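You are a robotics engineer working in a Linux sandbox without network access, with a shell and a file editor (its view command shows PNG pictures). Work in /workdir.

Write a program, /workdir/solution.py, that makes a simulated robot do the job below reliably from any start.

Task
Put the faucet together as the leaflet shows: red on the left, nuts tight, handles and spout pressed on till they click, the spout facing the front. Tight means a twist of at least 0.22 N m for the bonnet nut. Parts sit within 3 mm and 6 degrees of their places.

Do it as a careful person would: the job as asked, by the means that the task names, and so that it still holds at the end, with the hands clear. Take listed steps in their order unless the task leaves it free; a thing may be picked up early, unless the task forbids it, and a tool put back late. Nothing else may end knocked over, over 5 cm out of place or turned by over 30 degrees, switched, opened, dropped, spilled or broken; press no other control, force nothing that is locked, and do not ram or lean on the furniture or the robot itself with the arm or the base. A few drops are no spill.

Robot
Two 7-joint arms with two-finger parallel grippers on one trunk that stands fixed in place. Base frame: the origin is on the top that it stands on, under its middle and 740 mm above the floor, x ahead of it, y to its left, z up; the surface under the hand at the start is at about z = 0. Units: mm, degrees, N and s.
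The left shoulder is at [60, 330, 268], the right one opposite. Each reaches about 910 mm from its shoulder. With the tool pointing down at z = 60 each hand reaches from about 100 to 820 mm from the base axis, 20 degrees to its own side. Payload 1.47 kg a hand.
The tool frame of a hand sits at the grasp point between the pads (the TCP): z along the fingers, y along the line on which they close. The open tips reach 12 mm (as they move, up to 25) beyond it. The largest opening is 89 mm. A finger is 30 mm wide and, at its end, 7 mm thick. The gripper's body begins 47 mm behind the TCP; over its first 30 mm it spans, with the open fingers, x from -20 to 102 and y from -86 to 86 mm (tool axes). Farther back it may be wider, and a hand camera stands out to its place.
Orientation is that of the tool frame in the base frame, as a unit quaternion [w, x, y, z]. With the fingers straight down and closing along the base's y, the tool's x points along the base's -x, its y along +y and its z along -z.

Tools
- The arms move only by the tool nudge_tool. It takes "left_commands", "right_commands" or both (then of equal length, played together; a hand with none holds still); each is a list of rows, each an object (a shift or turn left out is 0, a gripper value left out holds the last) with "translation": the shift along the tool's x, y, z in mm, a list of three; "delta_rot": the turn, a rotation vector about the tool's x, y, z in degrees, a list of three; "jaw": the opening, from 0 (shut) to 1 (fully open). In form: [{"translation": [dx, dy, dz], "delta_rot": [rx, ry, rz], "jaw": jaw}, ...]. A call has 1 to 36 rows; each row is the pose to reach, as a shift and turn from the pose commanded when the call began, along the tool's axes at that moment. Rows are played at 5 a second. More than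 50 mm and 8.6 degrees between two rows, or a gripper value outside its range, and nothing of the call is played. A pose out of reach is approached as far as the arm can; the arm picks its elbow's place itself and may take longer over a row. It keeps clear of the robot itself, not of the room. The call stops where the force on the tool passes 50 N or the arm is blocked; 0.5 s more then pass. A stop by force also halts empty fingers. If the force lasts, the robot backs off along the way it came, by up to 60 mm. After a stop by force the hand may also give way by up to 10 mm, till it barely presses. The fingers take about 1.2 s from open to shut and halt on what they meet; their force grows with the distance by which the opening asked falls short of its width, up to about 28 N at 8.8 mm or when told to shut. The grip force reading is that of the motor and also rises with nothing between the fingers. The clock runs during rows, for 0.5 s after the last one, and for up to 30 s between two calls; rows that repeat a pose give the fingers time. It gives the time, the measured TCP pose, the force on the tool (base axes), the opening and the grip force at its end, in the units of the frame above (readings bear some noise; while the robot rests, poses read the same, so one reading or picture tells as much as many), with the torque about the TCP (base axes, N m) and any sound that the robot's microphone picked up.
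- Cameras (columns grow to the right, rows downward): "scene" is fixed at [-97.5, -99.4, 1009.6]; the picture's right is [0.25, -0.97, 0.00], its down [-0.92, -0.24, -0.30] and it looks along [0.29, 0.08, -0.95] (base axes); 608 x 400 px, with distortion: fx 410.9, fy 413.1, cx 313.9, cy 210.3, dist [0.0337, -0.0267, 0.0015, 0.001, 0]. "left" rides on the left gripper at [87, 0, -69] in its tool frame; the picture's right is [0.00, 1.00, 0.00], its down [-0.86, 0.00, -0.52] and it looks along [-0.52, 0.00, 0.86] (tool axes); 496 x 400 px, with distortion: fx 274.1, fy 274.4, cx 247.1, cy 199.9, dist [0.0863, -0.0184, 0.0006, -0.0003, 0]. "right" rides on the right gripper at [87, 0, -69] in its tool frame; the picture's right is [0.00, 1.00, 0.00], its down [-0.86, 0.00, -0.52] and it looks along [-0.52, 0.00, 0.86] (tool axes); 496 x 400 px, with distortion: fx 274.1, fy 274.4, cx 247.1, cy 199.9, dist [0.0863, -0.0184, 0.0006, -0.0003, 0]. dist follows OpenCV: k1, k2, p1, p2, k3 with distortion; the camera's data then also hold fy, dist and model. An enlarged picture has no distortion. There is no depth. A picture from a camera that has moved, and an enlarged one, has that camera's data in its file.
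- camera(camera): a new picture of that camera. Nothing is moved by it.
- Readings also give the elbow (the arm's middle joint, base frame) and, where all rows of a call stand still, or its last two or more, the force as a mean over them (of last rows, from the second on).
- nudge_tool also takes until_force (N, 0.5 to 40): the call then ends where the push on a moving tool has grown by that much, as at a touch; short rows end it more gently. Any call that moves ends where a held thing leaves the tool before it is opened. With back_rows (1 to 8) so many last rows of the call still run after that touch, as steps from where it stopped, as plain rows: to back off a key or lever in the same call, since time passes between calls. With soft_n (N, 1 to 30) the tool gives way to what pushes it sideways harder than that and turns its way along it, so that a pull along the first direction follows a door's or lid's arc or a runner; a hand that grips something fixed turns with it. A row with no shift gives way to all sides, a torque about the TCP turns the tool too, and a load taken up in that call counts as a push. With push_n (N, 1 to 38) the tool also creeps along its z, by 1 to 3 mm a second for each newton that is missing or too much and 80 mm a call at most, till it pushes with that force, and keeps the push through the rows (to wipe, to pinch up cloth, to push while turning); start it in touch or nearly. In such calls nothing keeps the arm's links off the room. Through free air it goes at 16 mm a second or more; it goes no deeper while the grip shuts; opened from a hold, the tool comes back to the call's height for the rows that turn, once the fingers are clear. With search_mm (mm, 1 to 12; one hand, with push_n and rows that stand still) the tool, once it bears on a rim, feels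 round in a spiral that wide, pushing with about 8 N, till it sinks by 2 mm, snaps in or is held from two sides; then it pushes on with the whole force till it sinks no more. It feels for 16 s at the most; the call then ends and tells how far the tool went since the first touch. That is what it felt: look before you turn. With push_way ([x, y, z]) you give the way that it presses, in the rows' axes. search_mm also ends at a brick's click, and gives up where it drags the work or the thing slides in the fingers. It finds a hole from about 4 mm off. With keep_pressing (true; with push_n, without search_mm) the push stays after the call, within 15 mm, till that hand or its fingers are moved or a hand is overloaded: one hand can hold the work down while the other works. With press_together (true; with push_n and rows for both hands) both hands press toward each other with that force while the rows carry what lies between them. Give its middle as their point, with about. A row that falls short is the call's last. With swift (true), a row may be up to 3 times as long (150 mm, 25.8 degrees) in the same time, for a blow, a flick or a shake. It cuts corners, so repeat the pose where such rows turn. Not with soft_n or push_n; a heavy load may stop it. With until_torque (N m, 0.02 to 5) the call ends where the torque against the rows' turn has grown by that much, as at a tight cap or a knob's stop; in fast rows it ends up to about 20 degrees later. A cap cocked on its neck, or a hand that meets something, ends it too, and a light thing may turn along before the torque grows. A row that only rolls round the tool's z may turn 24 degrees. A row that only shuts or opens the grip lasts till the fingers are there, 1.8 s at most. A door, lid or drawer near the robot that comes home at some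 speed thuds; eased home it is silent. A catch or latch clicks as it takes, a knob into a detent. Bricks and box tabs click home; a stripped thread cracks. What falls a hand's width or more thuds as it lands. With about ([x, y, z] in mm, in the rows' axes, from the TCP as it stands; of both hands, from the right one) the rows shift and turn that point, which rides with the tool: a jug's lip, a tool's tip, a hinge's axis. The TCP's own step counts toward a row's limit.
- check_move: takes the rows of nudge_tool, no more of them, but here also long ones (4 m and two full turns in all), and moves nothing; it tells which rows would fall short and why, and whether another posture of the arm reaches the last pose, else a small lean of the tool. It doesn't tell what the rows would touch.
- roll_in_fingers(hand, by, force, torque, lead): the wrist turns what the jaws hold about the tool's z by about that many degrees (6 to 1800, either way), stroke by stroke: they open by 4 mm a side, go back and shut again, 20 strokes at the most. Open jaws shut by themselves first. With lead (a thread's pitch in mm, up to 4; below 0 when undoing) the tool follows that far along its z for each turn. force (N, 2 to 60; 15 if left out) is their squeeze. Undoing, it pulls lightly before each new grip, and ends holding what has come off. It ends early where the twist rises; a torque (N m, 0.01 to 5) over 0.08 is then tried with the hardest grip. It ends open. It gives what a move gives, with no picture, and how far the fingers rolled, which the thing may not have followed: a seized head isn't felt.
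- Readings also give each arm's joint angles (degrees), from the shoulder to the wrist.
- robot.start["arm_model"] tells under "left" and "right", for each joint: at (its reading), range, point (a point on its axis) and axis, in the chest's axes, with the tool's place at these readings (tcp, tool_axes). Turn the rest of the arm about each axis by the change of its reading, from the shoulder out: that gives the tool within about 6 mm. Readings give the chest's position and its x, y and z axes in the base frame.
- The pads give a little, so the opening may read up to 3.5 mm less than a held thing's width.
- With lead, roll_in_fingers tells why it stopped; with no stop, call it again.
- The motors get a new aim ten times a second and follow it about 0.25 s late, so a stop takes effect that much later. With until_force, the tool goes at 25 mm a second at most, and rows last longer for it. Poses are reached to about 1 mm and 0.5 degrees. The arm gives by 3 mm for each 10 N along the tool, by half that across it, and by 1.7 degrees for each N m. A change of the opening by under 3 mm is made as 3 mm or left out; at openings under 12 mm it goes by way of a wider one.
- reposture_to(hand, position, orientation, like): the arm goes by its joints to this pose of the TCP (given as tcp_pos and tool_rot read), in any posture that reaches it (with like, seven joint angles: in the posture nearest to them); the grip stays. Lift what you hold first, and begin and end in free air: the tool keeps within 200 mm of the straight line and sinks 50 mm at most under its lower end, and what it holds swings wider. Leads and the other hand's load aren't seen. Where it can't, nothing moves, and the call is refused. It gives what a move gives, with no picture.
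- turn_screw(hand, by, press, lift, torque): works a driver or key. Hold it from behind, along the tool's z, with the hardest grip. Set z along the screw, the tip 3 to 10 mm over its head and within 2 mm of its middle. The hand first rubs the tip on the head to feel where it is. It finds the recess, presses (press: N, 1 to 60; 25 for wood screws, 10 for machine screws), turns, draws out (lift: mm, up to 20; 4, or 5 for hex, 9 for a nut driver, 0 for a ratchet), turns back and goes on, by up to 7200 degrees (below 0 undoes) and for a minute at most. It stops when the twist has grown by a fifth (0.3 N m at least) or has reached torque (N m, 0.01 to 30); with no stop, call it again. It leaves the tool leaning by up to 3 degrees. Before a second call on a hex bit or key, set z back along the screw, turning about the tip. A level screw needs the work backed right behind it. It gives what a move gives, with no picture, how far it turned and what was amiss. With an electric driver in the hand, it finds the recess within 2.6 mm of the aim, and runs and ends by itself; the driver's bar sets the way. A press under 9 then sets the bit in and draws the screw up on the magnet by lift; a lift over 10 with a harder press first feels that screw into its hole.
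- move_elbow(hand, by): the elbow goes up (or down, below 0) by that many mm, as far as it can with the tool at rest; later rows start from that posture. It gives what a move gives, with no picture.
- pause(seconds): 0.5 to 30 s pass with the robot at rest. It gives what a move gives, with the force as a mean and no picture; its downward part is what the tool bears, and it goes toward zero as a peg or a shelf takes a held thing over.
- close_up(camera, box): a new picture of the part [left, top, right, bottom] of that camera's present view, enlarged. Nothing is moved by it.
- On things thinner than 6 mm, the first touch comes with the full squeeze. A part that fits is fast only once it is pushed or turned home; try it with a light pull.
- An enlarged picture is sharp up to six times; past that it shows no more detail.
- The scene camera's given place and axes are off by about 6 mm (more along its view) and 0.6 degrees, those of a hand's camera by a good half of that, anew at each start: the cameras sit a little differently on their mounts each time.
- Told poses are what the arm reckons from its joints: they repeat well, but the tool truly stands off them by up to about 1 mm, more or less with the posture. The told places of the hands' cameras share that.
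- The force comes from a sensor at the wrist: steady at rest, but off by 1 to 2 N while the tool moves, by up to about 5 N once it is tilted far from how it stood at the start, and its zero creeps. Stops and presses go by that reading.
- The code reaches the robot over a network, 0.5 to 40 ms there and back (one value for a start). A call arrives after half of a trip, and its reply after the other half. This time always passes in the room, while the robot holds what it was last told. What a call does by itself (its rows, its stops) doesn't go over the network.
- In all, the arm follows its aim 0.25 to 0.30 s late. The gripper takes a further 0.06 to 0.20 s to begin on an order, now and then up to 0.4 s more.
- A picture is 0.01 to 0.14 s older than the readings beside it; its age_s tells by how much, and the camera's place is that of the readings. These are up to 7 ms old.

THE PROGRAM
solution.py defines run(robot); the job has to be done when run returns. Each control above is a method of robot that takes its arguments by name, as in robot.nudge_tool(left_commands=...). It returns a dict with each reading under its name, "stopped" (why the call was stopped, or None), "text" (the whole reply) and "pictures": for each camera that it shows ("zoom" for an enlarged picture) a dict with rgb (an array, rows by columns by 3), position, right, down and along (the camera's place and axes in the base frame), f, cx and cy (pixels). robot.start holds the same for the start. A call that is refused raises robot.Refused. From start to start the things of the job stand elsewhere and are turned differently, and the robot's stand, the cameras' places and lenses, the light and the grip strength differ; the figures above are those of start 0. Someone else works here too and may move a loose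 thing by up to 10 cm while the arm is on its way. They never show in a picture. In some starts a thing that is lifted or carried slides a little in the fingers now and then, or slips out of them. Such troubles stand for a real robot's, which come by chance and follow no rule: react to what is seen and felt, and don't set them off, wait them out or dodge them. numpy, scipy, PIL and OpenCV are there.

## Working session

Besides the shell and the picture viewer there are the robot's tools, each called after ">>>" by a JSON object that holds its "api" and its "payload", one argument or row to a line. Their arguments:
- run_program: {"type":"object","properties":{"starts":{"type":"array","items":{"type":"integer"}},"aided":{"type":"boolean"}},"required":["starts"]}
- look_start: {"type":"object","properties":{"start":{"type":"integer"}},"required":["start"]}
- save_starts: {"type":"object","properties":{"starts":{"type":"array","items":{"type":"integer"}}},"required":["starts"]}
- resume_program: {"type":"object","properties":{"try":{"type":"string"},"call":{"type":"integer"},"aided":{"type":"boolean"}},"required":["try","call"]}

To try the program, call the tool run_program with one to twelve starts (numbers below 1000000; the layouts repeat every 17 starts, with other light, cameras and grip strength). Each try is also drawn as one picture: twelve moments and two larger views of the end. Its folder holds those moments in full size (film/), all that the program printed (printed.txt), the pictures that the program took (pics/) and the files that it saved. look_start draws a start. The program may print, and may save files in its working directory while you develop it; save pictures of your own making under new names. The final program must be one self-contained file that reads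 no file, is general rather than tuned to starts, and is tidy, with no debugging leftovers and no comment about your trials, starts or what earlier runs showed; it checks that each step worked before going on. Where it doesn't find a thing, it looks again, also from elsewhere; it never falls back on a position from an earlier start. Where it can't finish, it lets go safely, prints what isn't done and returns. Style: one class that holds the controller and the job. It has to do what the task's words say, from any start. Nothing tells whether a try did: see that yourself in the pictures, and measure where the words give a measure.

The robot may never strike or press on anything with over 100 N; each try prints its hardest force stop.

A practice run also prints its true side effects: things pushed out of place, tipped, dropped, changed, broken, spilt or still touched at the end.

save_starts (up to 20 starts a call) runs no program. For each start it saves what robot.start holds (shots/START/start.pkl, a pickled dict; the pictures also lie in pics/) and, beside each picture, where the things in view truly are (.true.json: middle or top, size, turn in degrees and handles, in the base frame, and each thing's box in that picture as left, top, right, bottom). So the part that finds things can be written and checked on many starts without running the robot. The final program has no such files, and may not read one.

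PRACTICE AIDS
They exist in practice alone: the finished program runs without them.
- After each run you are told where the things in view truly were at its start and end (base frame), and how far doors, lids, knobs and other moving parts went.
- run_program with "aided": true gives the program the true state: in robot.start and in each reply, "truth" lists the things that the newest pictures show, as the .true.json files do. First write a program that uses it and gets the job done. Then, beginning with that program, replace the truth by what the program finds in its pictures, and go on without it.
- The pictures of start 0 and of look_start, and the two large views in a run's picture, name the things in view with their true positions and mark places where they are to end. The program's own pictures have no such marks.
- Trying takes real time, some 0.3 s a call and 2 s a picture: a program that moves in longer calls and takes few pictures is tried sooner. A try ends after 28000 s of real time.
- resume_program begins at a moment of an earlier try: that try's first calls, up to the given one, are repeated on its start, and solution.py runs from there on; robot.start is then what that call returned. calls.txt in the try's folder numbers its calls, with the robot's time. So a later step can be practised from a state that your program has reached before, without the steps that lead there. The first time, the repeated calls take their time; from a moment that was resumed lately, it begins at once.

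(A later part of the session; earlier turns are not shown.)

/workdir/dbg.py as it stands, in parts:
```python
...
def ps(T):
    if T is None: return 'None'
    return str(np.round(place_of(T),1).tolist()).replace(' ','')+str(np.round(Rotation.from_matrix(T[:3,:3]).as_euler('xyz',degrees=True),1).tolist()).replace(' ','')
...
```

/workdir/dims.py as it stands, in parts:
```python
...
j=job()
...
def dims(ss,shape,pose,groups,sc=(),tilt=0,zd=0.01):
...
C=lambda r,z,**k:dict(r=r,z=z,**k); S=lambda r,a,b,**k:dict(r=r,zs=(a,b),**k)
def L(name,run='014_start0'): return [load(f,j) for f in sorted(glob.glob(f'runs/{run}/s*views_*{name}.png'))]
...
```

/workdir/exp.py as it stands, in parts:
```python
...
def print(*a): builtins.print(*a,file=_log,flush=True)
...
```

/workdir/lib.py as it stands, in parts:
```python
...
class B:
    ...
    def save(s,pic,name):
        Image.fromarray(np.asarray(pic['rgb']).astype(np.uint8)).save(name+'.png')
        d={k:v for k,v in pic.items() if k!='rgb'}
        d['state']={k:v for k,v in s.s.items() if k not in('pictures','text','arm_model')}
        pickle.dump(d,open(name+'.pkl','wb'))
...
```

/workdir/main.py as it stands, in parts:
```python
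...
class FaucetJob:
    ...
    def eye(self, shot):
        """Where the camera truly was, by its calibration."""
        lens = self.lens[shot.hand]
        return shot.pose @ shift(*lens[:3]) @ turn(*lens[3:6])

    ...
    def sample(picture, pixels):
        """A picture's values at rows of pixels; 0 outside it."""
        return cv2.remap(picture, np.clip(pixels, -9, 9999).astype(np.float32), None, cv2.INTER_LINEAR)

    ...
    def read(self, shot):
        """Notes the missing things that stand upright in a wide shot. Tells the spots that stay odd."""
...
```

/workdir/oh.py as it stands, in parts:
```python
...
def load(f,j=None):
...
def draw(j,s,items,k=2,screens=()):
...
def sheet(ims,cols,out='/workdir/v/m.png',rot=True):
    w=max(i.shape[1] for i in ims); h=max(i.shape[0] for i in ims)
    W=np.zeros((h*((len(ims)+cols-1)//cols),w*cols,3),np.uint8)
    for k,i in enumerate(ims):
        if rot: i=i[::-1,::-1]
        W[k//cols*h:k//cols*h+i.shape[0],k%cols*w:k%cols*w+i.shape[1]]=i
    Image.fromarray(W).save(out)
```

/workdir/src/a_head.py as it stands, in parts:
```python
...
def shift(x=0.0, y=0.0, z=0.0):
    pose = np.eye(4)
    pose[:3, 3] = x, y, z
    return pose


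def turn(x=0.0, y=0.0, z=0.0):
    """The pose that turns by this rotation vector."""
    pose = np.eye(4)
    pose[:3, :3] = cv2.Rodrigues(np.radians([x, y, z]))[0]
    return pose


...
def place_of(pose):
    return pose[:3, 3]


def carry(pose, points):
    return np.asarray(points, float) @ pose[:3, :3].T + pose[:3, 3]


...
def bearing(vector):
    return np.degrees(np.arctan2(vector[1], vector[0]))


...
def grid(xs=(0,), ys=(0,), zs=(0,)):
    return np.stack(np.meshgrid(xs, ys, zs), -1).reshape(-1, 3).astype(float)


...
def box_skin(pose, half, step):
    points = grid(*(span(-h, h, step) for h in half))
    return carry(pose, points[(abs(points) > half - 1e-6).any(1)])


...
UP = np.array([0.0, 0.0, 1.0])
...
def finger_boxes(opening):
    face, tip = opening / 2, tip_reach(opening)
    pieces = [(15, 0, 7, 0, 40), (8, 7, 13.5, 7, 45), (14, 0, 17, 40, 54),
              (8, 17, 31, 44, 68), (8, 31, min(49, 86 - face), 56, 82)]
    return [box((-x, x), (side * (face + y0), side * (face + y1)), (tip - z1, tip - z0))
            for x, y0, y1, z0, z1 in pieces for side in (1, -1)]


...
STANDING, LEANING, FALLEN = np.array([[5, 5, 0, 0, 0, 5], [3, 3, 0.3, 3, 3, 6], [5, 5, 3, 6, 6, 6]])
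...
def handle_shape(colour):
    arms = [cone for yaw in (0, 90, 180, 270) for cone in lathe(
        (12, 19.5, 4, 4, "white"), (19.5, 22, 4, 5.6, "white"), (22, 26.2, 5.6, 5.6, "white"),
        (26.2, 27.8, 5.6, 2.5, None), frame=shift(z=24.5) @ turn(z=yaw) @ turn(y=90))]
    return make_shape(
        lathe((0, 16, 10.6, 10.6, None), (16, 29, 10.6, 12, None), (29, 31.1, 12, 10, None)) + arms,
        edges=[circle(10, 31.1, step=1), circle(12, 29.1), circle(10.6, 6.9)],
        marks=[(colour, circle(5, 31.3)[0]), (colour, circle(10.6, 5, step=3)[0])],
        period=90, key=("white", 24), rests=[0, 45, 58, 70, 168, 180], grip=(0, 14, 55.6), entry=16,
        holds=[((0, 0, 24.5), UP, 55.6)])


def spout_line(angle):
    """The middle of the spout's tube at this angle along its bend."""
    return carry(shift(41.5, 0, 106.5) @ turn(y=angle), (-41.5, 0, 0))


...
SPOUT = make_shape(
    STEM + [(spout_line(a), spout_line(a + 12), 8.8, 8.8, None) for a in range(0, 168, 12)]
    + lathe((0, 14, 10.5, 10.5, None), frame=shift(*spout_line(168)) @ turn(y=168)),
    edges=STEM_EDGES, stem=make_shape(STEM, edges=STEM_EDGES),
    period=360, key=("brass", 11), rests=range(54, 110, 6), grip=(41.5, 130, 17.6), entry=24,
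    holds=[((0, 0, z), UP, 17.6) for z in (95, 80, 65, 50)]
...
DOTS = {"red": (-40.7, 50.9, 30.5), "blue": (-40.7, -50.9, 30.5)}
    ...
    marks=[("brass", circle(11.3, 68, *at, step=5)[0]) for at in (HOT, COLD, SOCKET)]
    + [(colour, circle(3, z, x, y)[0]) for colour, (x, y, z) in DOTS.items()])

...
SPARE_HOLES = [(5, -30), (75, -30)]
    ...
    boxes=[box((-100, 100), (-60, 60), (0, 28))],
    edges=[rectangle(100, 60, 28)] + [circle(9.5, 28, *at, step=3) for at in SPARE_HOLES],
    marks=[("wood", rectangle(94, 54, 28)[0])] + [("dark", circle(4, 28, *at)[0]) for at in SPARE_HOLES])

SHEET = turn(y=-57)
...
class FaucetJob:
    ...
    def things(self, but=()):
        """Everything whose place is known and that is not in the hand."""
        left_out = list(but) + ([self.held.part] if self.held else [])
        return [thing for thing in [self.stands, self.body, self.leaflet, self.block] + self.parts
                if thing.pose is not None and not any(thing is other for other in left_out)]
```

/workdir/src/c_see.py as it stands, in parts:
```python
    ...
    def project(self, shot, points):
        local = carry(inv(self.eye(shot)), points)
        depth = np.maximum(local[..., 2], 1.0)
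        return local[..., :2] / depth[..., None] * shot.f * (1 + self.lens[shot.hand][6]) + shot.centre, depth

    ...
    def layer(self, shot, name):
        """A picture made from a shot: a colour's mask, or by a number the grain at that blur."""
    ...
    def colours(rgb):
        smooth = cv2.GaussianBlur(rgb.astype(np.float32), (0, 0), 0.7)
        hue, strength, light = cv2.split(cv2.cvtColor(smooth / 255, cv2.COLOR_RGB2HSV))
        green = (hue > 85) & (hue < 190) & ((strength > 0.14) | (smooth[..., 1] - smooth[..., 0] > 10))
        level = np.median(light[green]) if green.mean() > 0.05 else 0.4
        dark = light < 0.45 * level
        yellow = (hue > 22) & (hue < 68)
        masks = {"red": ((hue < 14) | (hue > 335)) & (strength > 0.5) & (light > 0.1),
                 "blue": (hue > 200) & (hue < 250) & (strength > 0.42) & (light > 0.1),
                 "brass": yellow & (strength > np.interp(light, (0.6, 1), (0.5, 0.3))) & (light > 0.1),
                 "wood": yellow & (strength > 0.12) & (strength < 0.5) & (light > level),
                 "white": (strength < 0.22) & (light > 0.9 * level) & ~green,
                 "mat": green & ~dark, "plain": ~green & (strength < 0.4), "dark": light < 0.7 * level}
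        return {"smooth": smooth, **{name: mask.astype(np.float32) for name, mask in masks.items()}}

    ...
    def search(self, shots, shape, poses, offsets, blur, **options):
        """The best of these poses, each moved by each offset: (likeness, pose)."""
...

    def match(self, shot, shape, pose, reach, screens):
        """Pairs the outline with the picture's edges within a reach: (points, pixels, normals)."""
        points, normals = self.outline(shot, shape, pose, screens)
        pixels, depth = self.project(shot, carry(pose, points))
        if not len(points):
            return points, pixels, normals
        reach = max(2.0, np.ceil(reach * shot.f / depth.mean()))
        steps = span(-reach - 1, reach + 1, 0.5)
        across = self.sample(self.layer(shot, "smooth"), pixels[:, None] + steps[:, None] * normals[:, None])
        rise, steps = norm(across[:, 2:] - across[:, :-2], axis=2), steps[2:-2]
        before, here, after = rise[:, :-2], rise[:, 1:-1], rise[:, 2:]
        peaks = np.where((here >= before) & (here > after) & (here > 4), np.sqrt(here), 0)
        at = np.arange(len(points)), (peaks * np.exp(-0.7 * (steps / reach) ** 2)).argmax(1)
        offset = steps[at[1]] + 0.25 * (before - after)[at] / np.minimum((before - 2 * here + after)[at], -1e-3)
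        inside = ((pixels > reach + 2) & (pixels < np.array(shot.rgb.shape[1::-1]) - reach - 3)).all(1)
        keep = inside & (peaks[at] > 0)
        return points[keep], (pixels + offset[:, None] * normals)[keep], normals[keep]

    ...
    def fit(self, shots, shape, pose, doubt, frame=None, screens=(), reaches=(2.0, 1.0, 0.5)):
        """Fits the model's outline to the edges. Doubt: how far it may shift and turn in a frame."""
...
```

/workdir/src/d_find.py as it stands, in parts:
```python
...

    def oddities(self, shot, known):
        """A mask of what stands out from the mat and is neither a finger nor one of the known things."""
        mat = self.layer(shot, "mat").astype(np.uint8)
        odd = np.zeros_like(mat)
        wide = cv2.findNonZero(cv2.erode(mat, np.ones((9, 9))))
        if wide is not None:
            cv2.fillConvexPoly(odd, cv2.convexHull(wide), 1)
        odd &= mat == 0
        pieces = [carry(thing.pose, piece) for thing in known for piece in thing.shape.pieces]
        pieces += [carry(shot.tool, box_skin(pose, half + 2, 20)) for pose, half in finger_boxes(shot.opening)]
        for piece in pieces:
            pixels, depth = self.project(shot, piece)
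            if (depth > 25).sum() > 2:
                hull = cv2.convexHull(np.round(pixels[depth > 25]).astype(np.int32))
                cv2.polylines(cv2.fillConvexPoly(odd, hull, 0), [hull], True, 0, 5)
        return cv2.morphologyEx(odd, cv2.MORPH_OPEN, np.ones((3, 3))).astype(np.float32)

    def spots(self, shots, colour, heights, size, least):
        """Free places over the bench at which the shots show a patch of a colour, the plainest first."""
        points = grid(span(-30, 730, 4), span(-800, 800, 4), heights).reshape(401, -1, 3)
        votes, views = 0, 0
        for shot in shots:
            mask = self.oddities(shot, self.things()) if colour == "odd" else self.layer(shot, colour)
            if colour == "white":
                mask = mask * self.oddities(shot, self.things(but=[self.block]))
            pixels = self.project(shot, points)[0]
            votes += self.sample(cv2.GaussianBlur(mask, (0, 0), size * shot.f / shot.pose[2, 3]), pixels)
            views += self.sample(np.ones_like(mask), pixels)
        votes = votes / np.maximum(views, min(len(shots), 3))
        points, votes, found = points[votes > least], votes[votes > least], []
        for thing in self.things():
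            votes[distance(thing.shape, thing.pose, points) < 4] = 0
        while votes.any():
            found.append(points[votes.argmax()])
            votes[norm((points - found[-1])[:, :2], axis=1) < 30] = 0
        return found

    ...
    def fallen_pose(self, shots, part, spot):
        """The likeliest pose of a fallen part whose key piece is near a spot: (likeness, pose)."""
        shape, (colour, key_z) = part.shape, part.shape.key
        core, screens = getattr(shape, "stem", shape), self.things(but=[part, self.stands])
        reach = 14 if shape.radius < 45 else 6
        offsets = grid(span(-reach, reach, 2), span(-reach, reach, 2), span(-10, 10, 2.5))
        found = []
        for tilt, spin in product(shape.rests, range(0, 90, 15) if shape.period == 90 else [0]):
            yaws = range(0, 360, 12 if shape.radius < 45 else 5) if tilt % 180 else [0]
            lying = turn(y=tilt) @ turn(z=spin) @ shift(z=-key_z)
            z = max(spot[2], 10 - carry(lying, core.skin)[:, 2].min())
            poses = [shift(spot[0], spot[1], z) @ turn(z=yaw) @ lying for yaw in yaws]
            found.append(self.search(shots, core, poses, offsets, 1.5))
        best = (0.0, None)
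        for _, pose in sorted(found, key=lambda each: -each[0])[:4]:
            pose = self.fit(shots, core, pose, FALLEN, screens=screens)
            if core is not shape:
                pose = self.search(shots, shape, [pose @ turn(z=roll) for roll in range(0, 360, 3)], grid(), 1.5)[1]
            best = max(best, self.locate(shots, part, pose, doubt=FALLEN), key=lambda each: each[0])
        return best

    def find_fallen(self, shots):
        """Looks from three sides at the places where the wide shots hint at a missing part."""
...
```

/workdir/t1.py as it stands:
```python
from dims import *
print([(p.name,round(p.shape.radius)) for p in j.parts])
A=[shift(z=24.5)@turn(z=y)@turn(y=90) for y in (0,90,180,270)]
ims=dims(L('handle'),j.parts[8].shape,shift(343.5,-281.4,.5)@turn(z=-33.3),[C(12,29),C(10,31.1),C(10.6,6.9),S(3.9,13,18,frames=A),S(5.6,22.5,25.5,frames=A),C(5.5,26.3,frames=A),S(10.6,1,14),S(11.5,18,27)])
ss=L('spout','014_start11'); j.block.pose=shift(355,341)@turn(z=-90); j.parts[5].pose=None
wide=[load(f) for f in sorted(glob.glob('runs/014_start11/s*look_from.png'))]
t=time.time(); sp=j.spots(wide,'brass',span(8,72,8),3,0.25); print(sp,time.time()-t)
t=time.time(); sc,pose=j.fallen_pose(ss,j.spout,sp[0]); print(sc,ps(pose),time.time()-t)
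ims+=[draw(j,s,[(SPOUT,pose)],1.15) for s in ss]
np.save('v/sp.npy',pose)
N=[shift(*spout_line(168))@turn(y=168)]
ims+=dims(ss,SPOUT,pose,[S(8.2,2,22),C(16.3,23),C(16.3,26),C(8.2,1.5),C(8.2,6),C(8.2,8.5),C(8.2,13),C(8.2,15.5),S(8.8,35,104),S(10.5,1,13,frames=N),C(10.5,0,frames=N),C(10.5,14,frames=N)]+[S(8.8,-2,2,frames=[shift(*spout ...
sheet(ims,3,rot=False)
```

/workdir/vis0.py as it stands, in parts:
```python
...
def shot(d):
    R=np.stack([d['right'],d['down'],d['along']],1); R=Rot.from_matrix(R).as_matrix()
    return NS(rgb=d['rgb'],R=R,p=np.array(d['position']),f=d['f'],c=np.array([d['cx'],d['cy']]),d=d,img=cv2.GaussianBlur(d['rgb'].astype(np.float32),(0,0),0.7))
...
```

View /workdir/v/m.png

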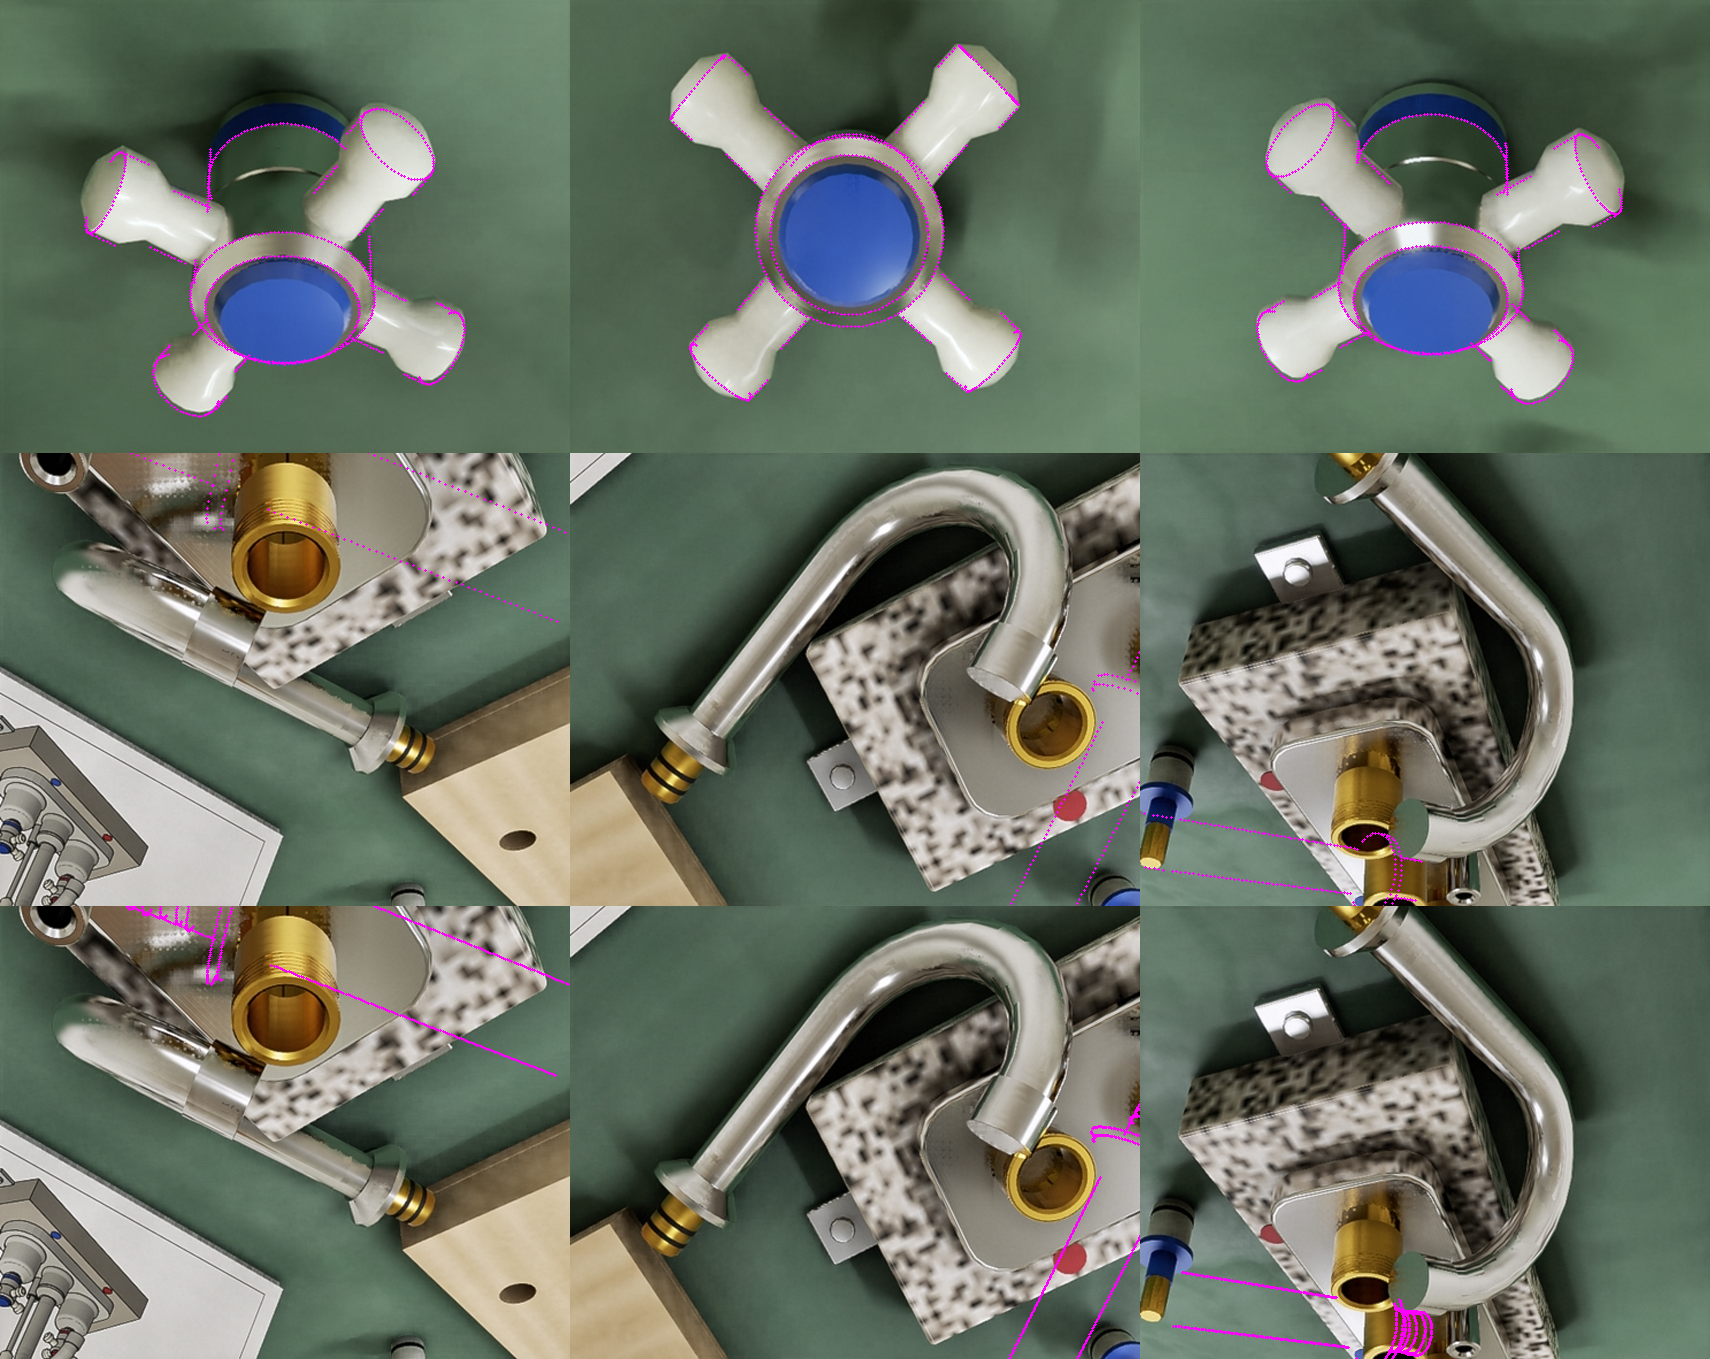

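```bash
cd /workdir && python3 - <<'EOF'
a=open('/workdir/src/a_head.py').read()
a=a.replace('''(12, 19.5, 4, 4, "white"), (19.5, 22, 4, 5.6, "white"), (22, 26.2, 5.6, 5.6, "white"),
        (26.2, 27.8, 5.6, 2.5, None), frame=shift(z=24.5)''','''(12, 19.5, 3.85, 3.85, "white"), (19.5, 22, 3.85, 5.4, "white"), (22, 26.1, 5.4, 5.4, "white"),
        (26.1, 27.8, 5.4, 2.5, None), frame=shift(z=24)''').replace("holds=[((0, 0, 24.5), UP, 55.6)]","holds=[((0, 0, 24), UP, 55.6)]").replace("10.6","10.45")
open('/workdir/src/a_head.py','w').write(a)
d=open('/workdir/src/d_find.py').read()
i=d.index('    def oddities'); k=d.index('    def spots')
d=d[:i]+'''    def unexplained(self, shot, colour):
        """A colour's mask over the bench, less the fingers and the pieces of known things that may show it."""
        mask = np.zeros(shot.rgb.shape[:2], np.float32)
        bench = cv2.findNonZero(cv2.erode(self.layer(shot, "mat"), np.ones((9, 9))))
        if bench is not None:
            mask = cv2.fillConvexPoly(mask, cv2.convexHull(bench), 1) * self.layer(shot, colour)
        pieces = [carry(shot.tool, box_skin(pose, half + 2, 20)) for pose, half in finger_boxes(shot.opening)]
        for thing in self.things():
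            first = len(thing.shape.boxes) if colour in getattr(thing.shape, "sets_off", ()) else 0
            pieces += [carry(thing.pose, piece) for piece in thing.shape.pieces[first:]]
        for piece in pieces:
            pixels, depth = self.project(shot, piece)
            if (depth > 25).sum() > 2:
                hull = cv2.convexHull(np.round(pixels[depth > 25]).astype(np.int32))
                cv2.polylines(cv2.fillConvexPoly(mask, hull, 0), [hull], True, 0, 5)
        return cv2.morphologyEx(mask, cv2.MORPH_OPEN, np.ones((3, 3)))

'''+d[k:]
d=d.replace('''            mask = self.oddities(shot, self.things()) if colour == "odd" else self.layer(shot, colour)
            if colour == "white":
                mask = mask * self.oddities(shot, self.things(but=[self.block]))
            pixels = self.project(shot, points)[0]
''','''            mask, pixels = self.unexplained(shot, colour), self.project(shot, points)[0]
''')
open('/workdir/src/d_find.py','w').write(d)
a=a.replace('''for colour, (x, y, z) in DOTS.items()])''','''for colour, (x, y, z) in DOTS.items()],
    sets_off=("red", "blue", "brass"))''').replace('''for at in SPARE_HOLES])
''','''for at in SPARE_HOLES],
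    sets_off=("red", "blue", "brass"))
''')
open('/workdir/src/a_head.py','w').write(a)
c=open('src/c_see.py').read()
c=c.replace('"brass": yellow & (strength > np.interp(light, (0.6, 1), (0.5, 0.3))) & (light > 0.1),','"brass": yellow & (hue > 33) & (strength > np.interp(light, (0.45, 0.95), (0.62, 0.3))) & (light > 0.1),')
c=c.replace('"mat": green & ~dark, ','"mat": green & ~dark, "odd": ~green | dark,\n                 ')
open('src/c_see.py','w').write(c)
EOF
sed -i '/^print(\[(p.name/d;/^A=/d;s/^ims=dims.*/ims=[]/' t1.py; python3 t1.py
```

```text
[array([406., 228.,  32.])] 0.8820087909698486
0.36664873230954176 [402.7,235.1,26.1][-102.4,-45.3,-150.3] 33.802722454071045
[402.9,234.8,26.1][-102.4,-46.0,-150.4] [ 0.02 -0.11 -0.12 -0.21  0.08 -0.06  0.19  0.03  0.18]
    {'r': 8.04, 'zs': (2, 22)} [0.0, 0.0, 0.14]
    {'r': 15.91, 'z': 22.82} [0.22, 0.87, 0.21]
    {'r': 15.42, 'z': 25.93} [0.11, 0.46, 0.12]
    {'r': 7.64, 'z': 2.15} [0.5, 0.52, 0.0]
    {'r': 8.35, 'z': 7.07} [0.18, 0.38, 0.0]
    {'r': 9.06, 'z': 9.07} [0.18, 0.42, 0.0]
    {'r': 8.62, 'z': 12.94} [0.0, 0.37, 0.0]
    {'r': 8.67, 'z': 14.89} [0.26, 0.38, 0.0]
    {'r': 8.76, 'zs': (35, 104)} [0.48, 0.76, 0.94]
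    {'r': 10.37, 'zs': (1, 13)} [0.28, 0.34, 0.89]
    {'r': 10.25, 'z': -0.15} [0.0, 0.0, 0.19]
    {'r': 10.96, 'z': 13.07} [0.08, 0.31, 0.3]
    {'r': 8.62, 'zs': (-2, 2)} [0.12, 0.88, 0.87]
    {'r': 8.07, 'zs': (-2, 2)} [0.01, 0.74, 0.62]
    {'r': 9.13, 'zs': (-2, 2)} [0.0, 0.73, 0.52]
    {'r': 9.04, 'zs': (-2, 2)} [0.47, 0.39, 0.48]
    {'r': 9.36, 'zs': (-2, 2)} [0.47, 0.51, 0.15]
```

View /workdir/v/m.png

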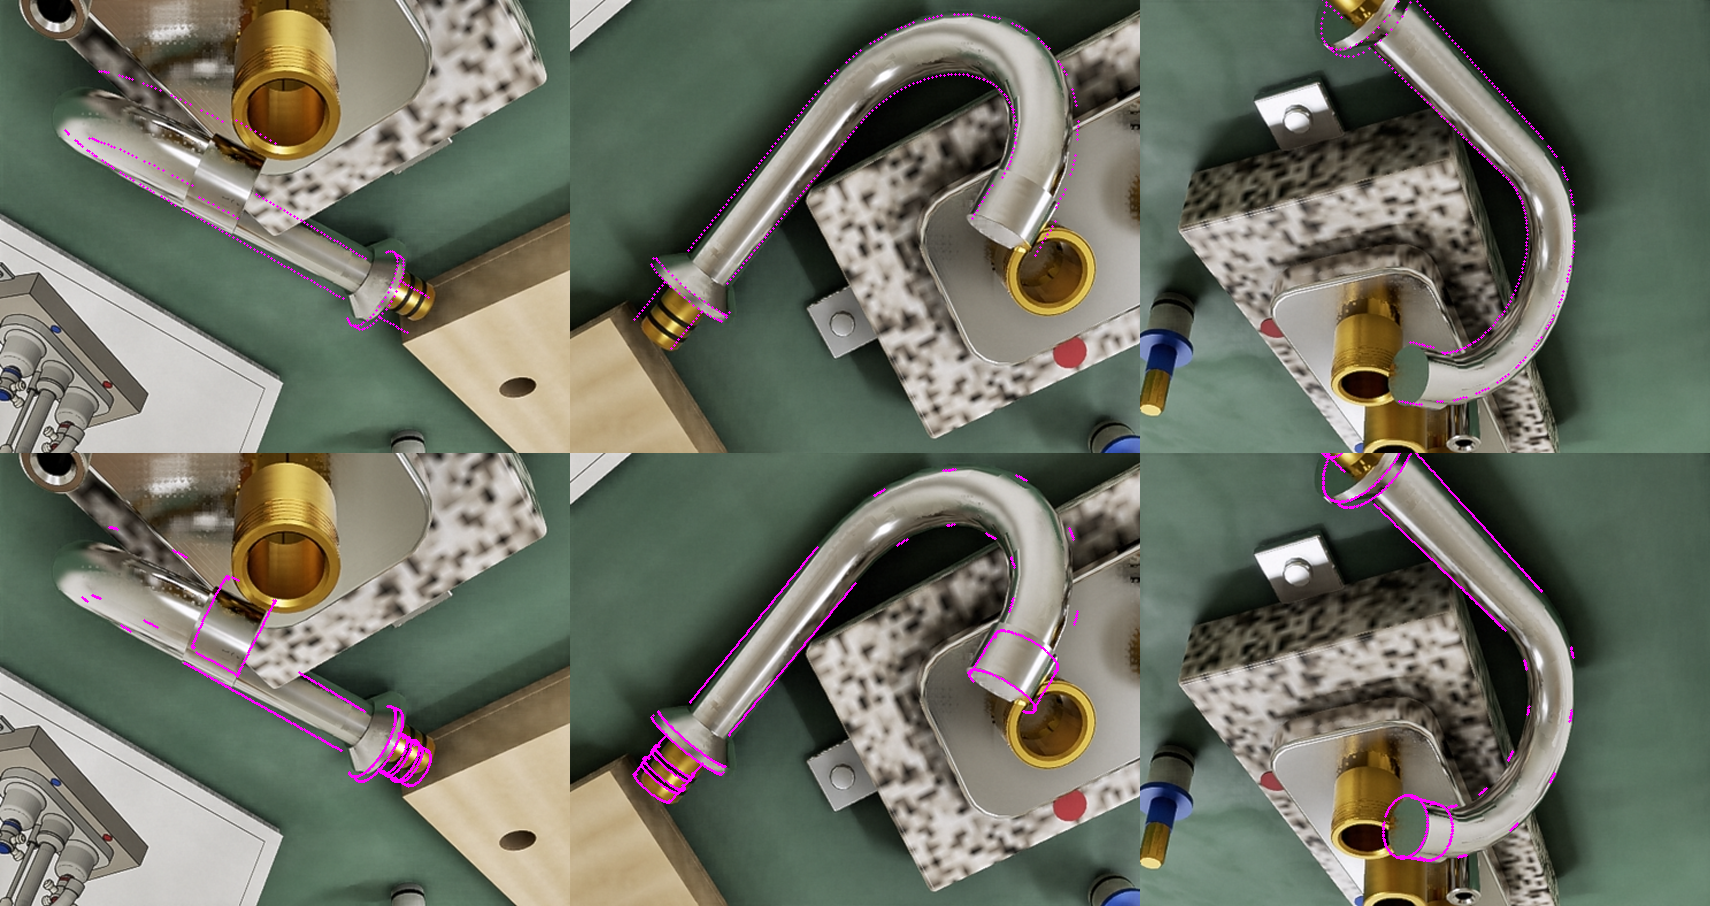

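```bash
cd /workdir && python3 - <<'EOF'
c=open('src/c_see.py').read()
c=c.replace('''    def match(self''','''    def polish(self, shots, shape, pose, screens):
        """Climbs to the likeliest pose nearby in ever finer steps, past stray edges that would hold a fit."""
        ways = grid(*[(-1, 0, 1)] * (3 if shape.period else 2))
        for step in (1.6, 1.6, 0.9, 0.5):
            angle = np.degrees(2.5 * step / shape.radius)
            poses = [pose @ shift(*shape.middle) @ turn(*angle * way) @ shift(*-shape.middle) for way in ways]
            pose = self.search(shots, shape, poses, step * grid(*[range(-3, 4)] * 3), step / 2, screens=screens)[1]
        return pose

    def match(self''')
open('src/c_see.py','w').write(c)
d=open('/workdir/src/d_find.py').read()
d=d.replace('''[:4]:
            pose = self.fit(shots, core, pose, FALLEN, screens=screens)
            if core is not shape:
                pose = self.search(shots, shape, [pose @ turn(z=roll) for roll in range(0, 360, 3)], grid(), 1.5)[1]
''','''[:3]:
            if core is not shape:
                pose = self.search(shots, shape, [pose @ turn(z=roll) for roll in range(0, 360, 5)], offsets / 2, 1.5)[1]
            pose = self.polish(shots, shape, pose, screens)
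''')
d=d.replace('''key=lambda each: each[0])
        return best''','''key=lambda each: each[0])
            if best[0] > 0.75:
                break
        return best''')
open('/workdir/src/d_find.py','w').write(d)
EOF
python3 t1.py
```

```text
[array([406., 228.,  32.])] 0.9315700531005859
0.3896731571577769 [401.7,232.6,20.8][-98.7,-41.2,-152.7] 56.693705797195435
[401.4,232.6,20.3][-97.9,-40.6,-153.0] [ 0.05 -0.08 -0.01  0.01  0.04 -0.02 -0.06  0.03  0.03]
    {'r': 7.91, 'zs': (2, 22)} [0.0, 0.26, 0.13]
    {'r': 16.78, 'z': 23.44} [0.5, 0.45, 0.19]
    {'r': 15.62, 'z': 25.64} [0.0, 0.0, 0.15]
    {'r': 8.31, 'z': 0.15} [0.71, 0.43, 0.0]
    {'r': 8.0, 'z': 5.66} [0.75, 0.66, 0.0]
    {'r': 8.18, 'z': 9.68} [0.52, 0.64, 0.0]
    {'r': 7.99, 'z': 11.67} [0.56, 0.61, 0.0]
    {'r': 8.57, 'z': 16.17} [0.24, 0.0, 0.0]
    {'r': 8.92, 'zs': (35, 104)} [0.9, 0.88, 0.94]
    {'r': 11.09, 'zs': (1, 13)} [0.89, 0.13, 0.0]
    {'r': 11.16, 'z': -0.34} [0.0, 0.0, 0.0]
    {'r': 10.83, 'z': 13.16} [0.32, 0.03, 0.0]
    {'r': 8.84, 'zs': (-2, 2)} [0.14, 0.85, 0.5]
    {'r': 8.83, 'zs': (-2, 2)} [0.01, 0.62, 0.84]
    {'r': 8.21, 'zs': (-2, 2)} [0.0, 0.78, 0.33]
    {'r': 8.65, 'zs': (-2, 2)} [0.6, 0.46, 0.16]
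    {'r': 8.28, 'zs': (-2, 2)} [0.43, 0.1, 0.12]
```

View /workdir/v/m.png

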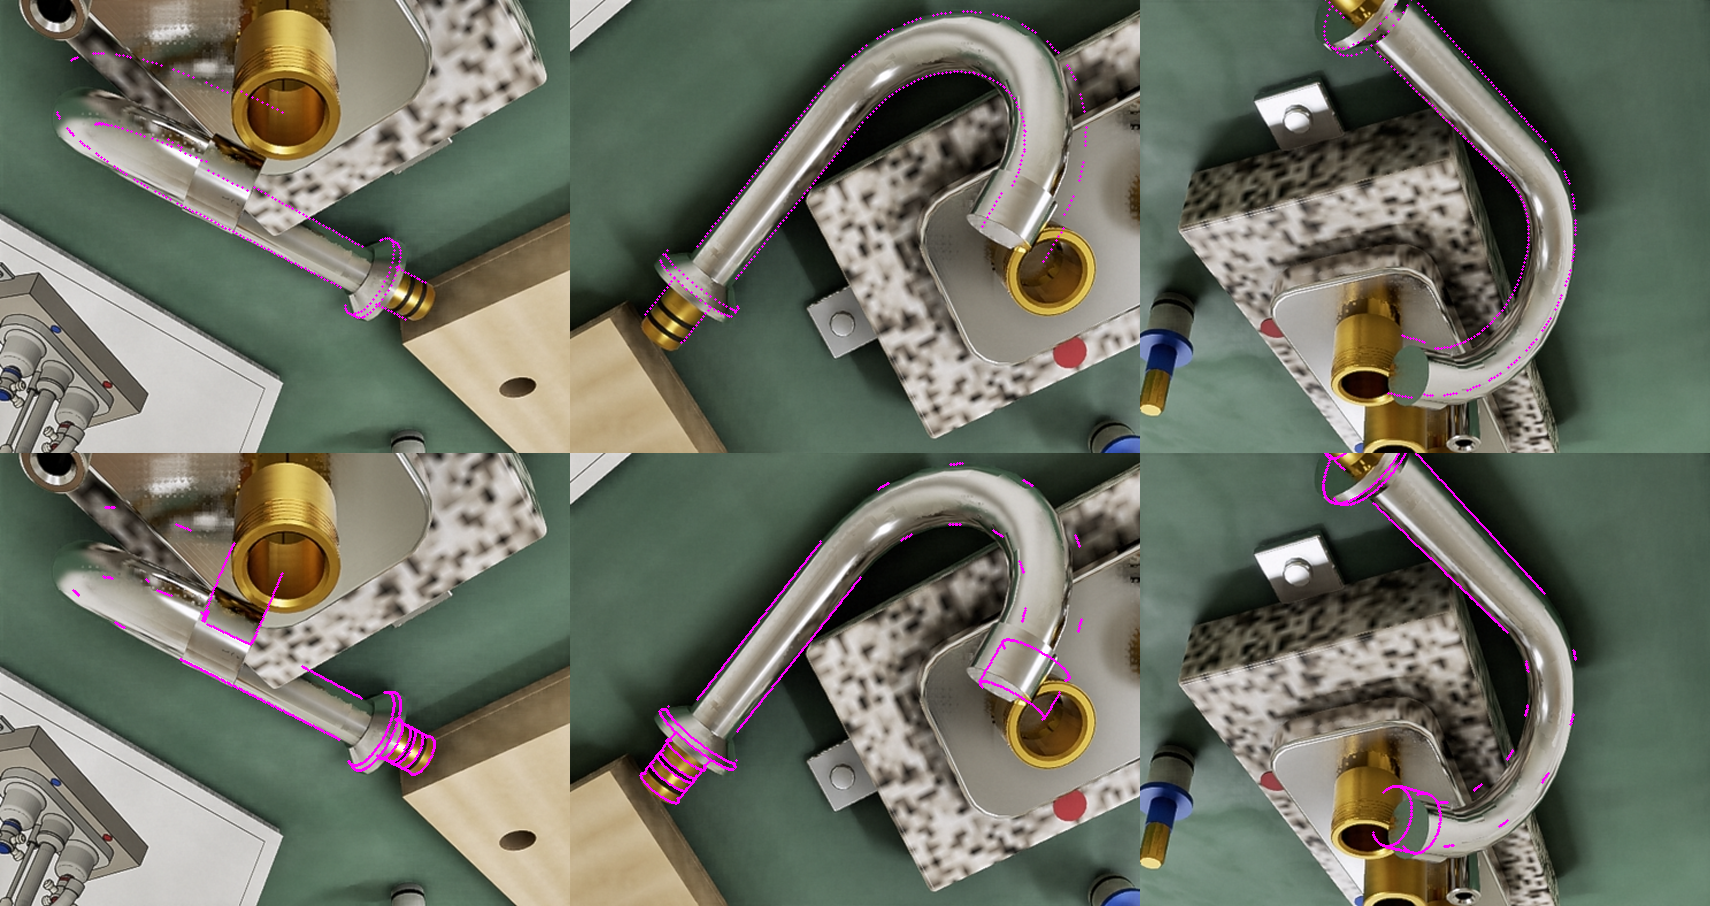

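```bash
cd /workdir && cat > t3.py <<'EOF'
from dims import *
ss=L('spout','014_start11'); j.block.pose=shift(355,341)@turn(z=-90); j.parts[5].pose=None
def tri(obs):
    return least_squares(lambda p:np.concatenate([j.project(ss[k],p)[0]-np.array(q)/1.15 for k,q in obs]),[400,150,30])
a=tri([(0,(250,194)),(1,(427,231)),(2,(268,375))]); b=tri([(0,(425,303)),(1,(90,338))]); c=tri([(0,(385,285)),(1,(119,295)),(2,(218,12))])
for r in (a,b,c): print(r.x,r.fun)
pose=np.load('v/sp.npy')
M=np.array([carry(shift(*spout_line(168))@turn(y=168),(0,0,14)),(0,0,0),(0,0,23)])
print(norm(a.x-b.x),norm(M[0]))
for roll in (0,-6,6,12,-12):
  T=pose@turn(z=roll)@shift(z=-1)
  for i in range(2): T=j.fit(ss,SPOUT,T,FALLEN,screens=[j.body],reaches=(3,2,1,.5))
  print(roll,ps(T),[round(j.search(ss,SPOUT,[T],grid(),bl,screens=[j.body])[0],2) for bl in (.3,.8,1.5)],carry(inv(T),[a.x,b.x,c.x]).ravel())
  if roll==0 or j.search(ss,SPOUT,[T],grid(),.3,screens=[j.body])[0]>bs: bs=j.search(ss,SPOUT,[T],grid(),.3,screens=[j.body])[0]; B=T
np.save('v/sp2.npy',B)
ims=[draw(j,s,[(SPOUT,B)],1.15) for s in ss]
for s in ss:
    g=j.layer(s,1); ims.append(cv2.resize(cv2.cvtColor(np.dstack([np.degrees(np.arctan2(g[...,1],g[...,0]))%360,np.ones(g.shape[:2]),norm(g,axis=2)]).astype(np.float32),cv2.COLOR_HSV2RGB)*255,None,fx=1.15,fy=1.15).astype(np.uint8))
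sheet(ims,3,rot=False)
EOF
python3 t3.py
```

```text
[389.57 111.52  73.39] [ 0.36  0.25  0.74  0.64  1.23 -0.6 ]
[400.13 232.96  21.04] [-0.59 -0.19 -0.13  0.55]
[407.92 211.9   24.67] [-3.39  4.17  5.58  1.32 -0.96 -2.67]
132.66666904327832 132.34263123065526
0 [400.0,234.8,20.7][-97.5,-40.4,-152.9] [np.float64(0.33), np.float64(0.33), np.float64(0.33)] [ 83.99 -11.39 104.45   0.81  -0.02   1.73   5.18  -3.96  23.71]
-6 [400.2,235.0,20.8][-99.0,-48.4,-151.4] [np.float64(0.35), np.float64(0.35), np.float64(0.34)] [ 84.8    0.04 104.55   0.86   0.39   1.81   5.74  -3.05  23.77]
6 [400.0,234.9,20.9][-97.3,-33.9,-153.7] [np.float64(0.34), np.float64(0.35), np.float64(0.35)] [ 82.35 -21.34 104.18   0.7    0.12   1.83   4.66  -4.43  23.77]
12 [400.0,234.9,20.8][-96.6,-28.0,-154.6] [np.float64(0.37), np.float64(0.37), np.float64(0.36)] [ 79.67 -29.48 104.27   0.7   -0.12   1.79   4.16  -4.97  23.75]
-12 [400.4,235.3,21.6][-101.5,-50.6,-149.5] [np.float64(0.33), np.float64(0.33), np.float64(0.32)] [ 85.82   2.43 103.64   0.44   1.01   2.11   5.77  -2.6   23.94]
```

View /workdir/v/m.png

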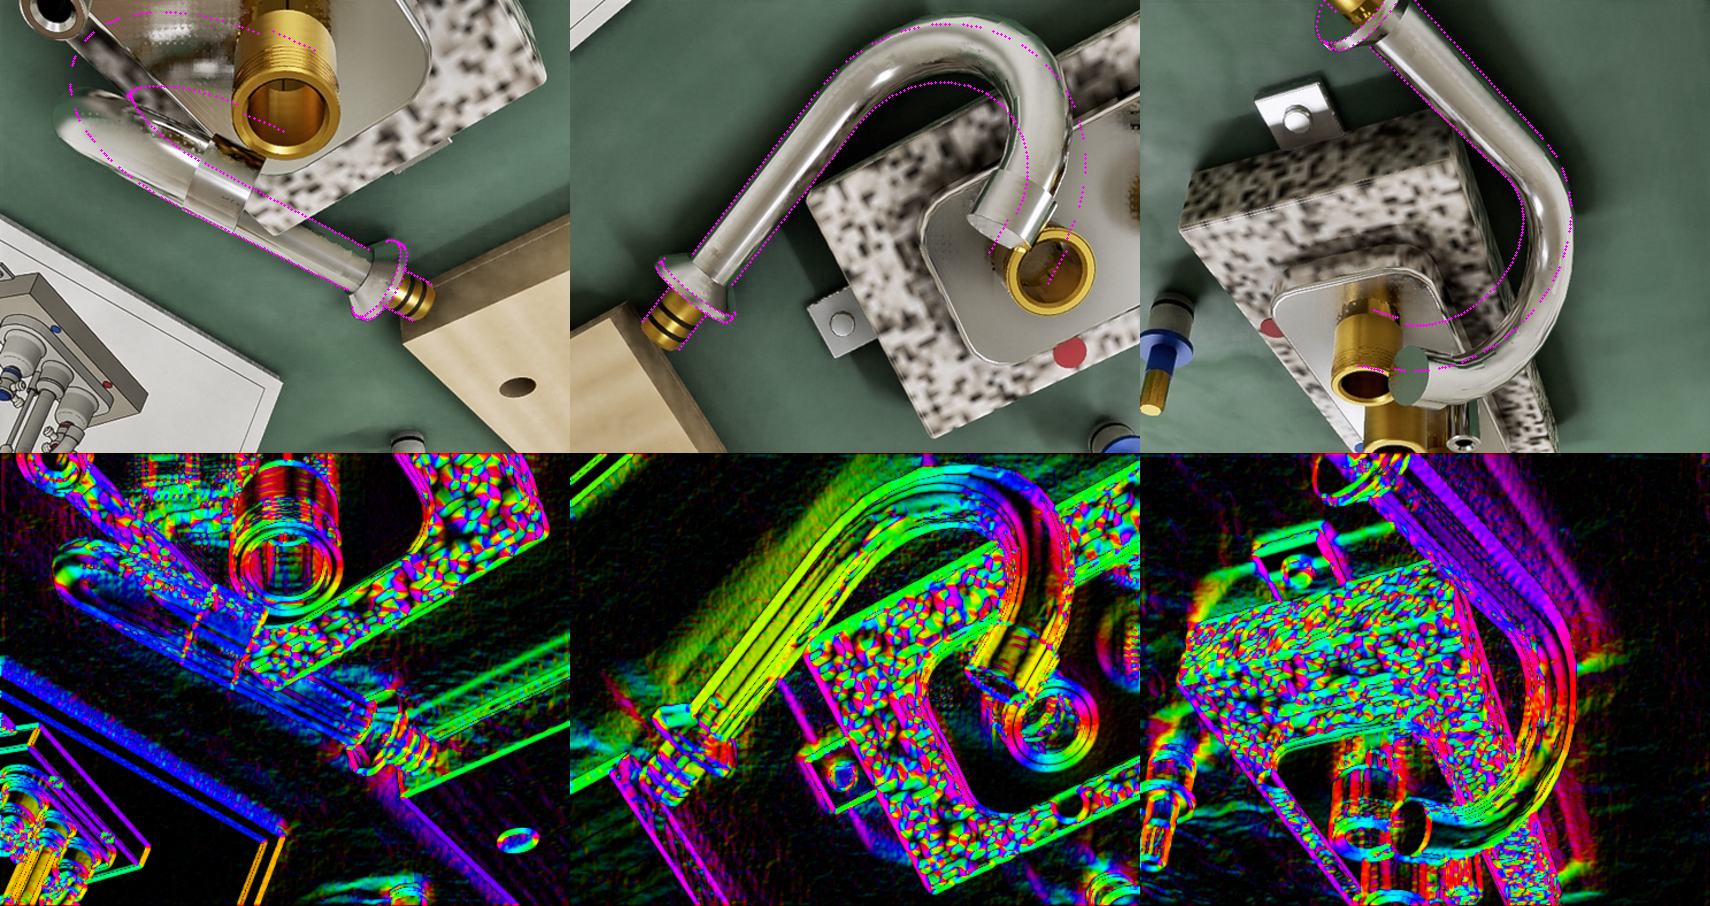

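```bash
cd /workdir && cat > t3.py <<'EOF'
from dims import *
ss=L('spout','014_start11'); j.block.pose=shift(355,341)@turn(z=-90); j.parts[5].pose=None
T=np.load('v/sp.npy')@turn(z=-6)@shift(z=-1)
for i in range(2): T=j.fit(ss,SPOUT,T,FALLEN,screens=[j.body],reaches=(3,2,1,.5))
# rectified views in the spout's plane / facing plane
def rect(s,T,x0,x1,z0,z1,k,face=False):
    if face:
        e=carry(inv(T),place_of(j.eye(s))); T=T@turn(z=bearing(e)+90)
    X,Z=np.meshgrid(np.arange(x0,x1,1/k),np.arange(z1,z0,-1/k))
    im=j.sample(s.rgb,j.project(s,carry(T,np.dstack([X,0*X,Z])))[0])
    for z in range(z0,z1,5): im[int((z1-z)*k)-1,::6]=(255,0,255); cv2.putText(im,str(z),(0,int((z1-z)*k)),0,.4,(255,255,255))
    for x in range(x0,x1,5): im[::6,int((x-x0)*k)]=(255,0,255)
    return im
N=[shift(*spout_line(168))@turn(y=168)]
G=[S(8.2,2,22),C(16.3,23),C(16.3,26),C(8.2,1.5),C(8.2,7),C(8.2,9.5),C(8.2,14),C(8.2,16.5),S(8.8,35,104),S(10.5,1,13,frames=N),C(10.5,0,frames=N),C(10.5,12,frames=N)]
ims=dims(ss,SPOUT,T,G+[S(8.8,-2,2,frames=[shift(*spout_line(a))@turn(y=a)]) for a in (30,60,90,120,150)],[j.body],tilt=2,zd=.01)
ims+=[rect(s,T,-25,25,-5,40,10,True) for s in ss[:2]]
print([carry(inv(T),place_of(j.eye(s))) for s in ss])
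sheet(ims,3,rot=False)
EOF
python3 t3.py
```

```text
[400.5,235.0,20.2][-98.4,-48.6,-151.9] [ 0.08 -0.12 -0.13 -0.   -0.05  0.06 -0.09  0.2   0.08]
    {'r': 7.95, 'zs': (2, 22)} [0.09, 0.44, 0.08]
    {'r': 17.18, 'z': 23.1} [0.47, 0.63, 0.38]
    {'r': 16.96, 'z': 26.19} [0.53, 0.43, 0.24]
    {'r': 7.71, 'z': 1.76} [0.75, 0.67, 0.0]
    {'r': 8.24, 'z': 6.28} [0.52, 0.55, 0.0]
    {'r': 8.05, 'z': 8.23} [0.74, 0.64, 0.0]
    {'r': 7.95, 'z': 14.18} [0.56, 0.64, 0.0]
    {'r': 8.27, 'z': 16.2} [0.0, 0.0, 0.0]
    {'r': 8.89, 'zs': (35, 104)} [0.9, 0.88, 0.91]
    {'r': 10.25, 'zs': (1, 13)} [0.79, 0.52, 0.78]
    {'r': 10.51, 'z': -0.79} [0.0, 0.0, 0.2]
    {'r': 9.98, 'z': 10.56} [0.16, 0.22, 0.48]
    {'r': 8.61, 'zs': (-2, 2)} [0.44, 0.88, 0.88]
    {'r': 8.13, 'zs': (-2, 2)} [0.44, 0.73, 0.79]
    {'r': 8.88, 'zs': (-2, 2)} [0.0, 0.76, 0.5]
    {'r': 8.76, 'zs': (-2, 2)} [0.87, 0.66, 0.44]
    {'r': 8.71, 'zs': (-2, 2)} [0.68, 0.64, 0.7]
[array([287.71, -15.15, 150.82]), array([ 216.96, -187.77,   80.86]), array([  95.54, -198.08,  -75.71])]
```

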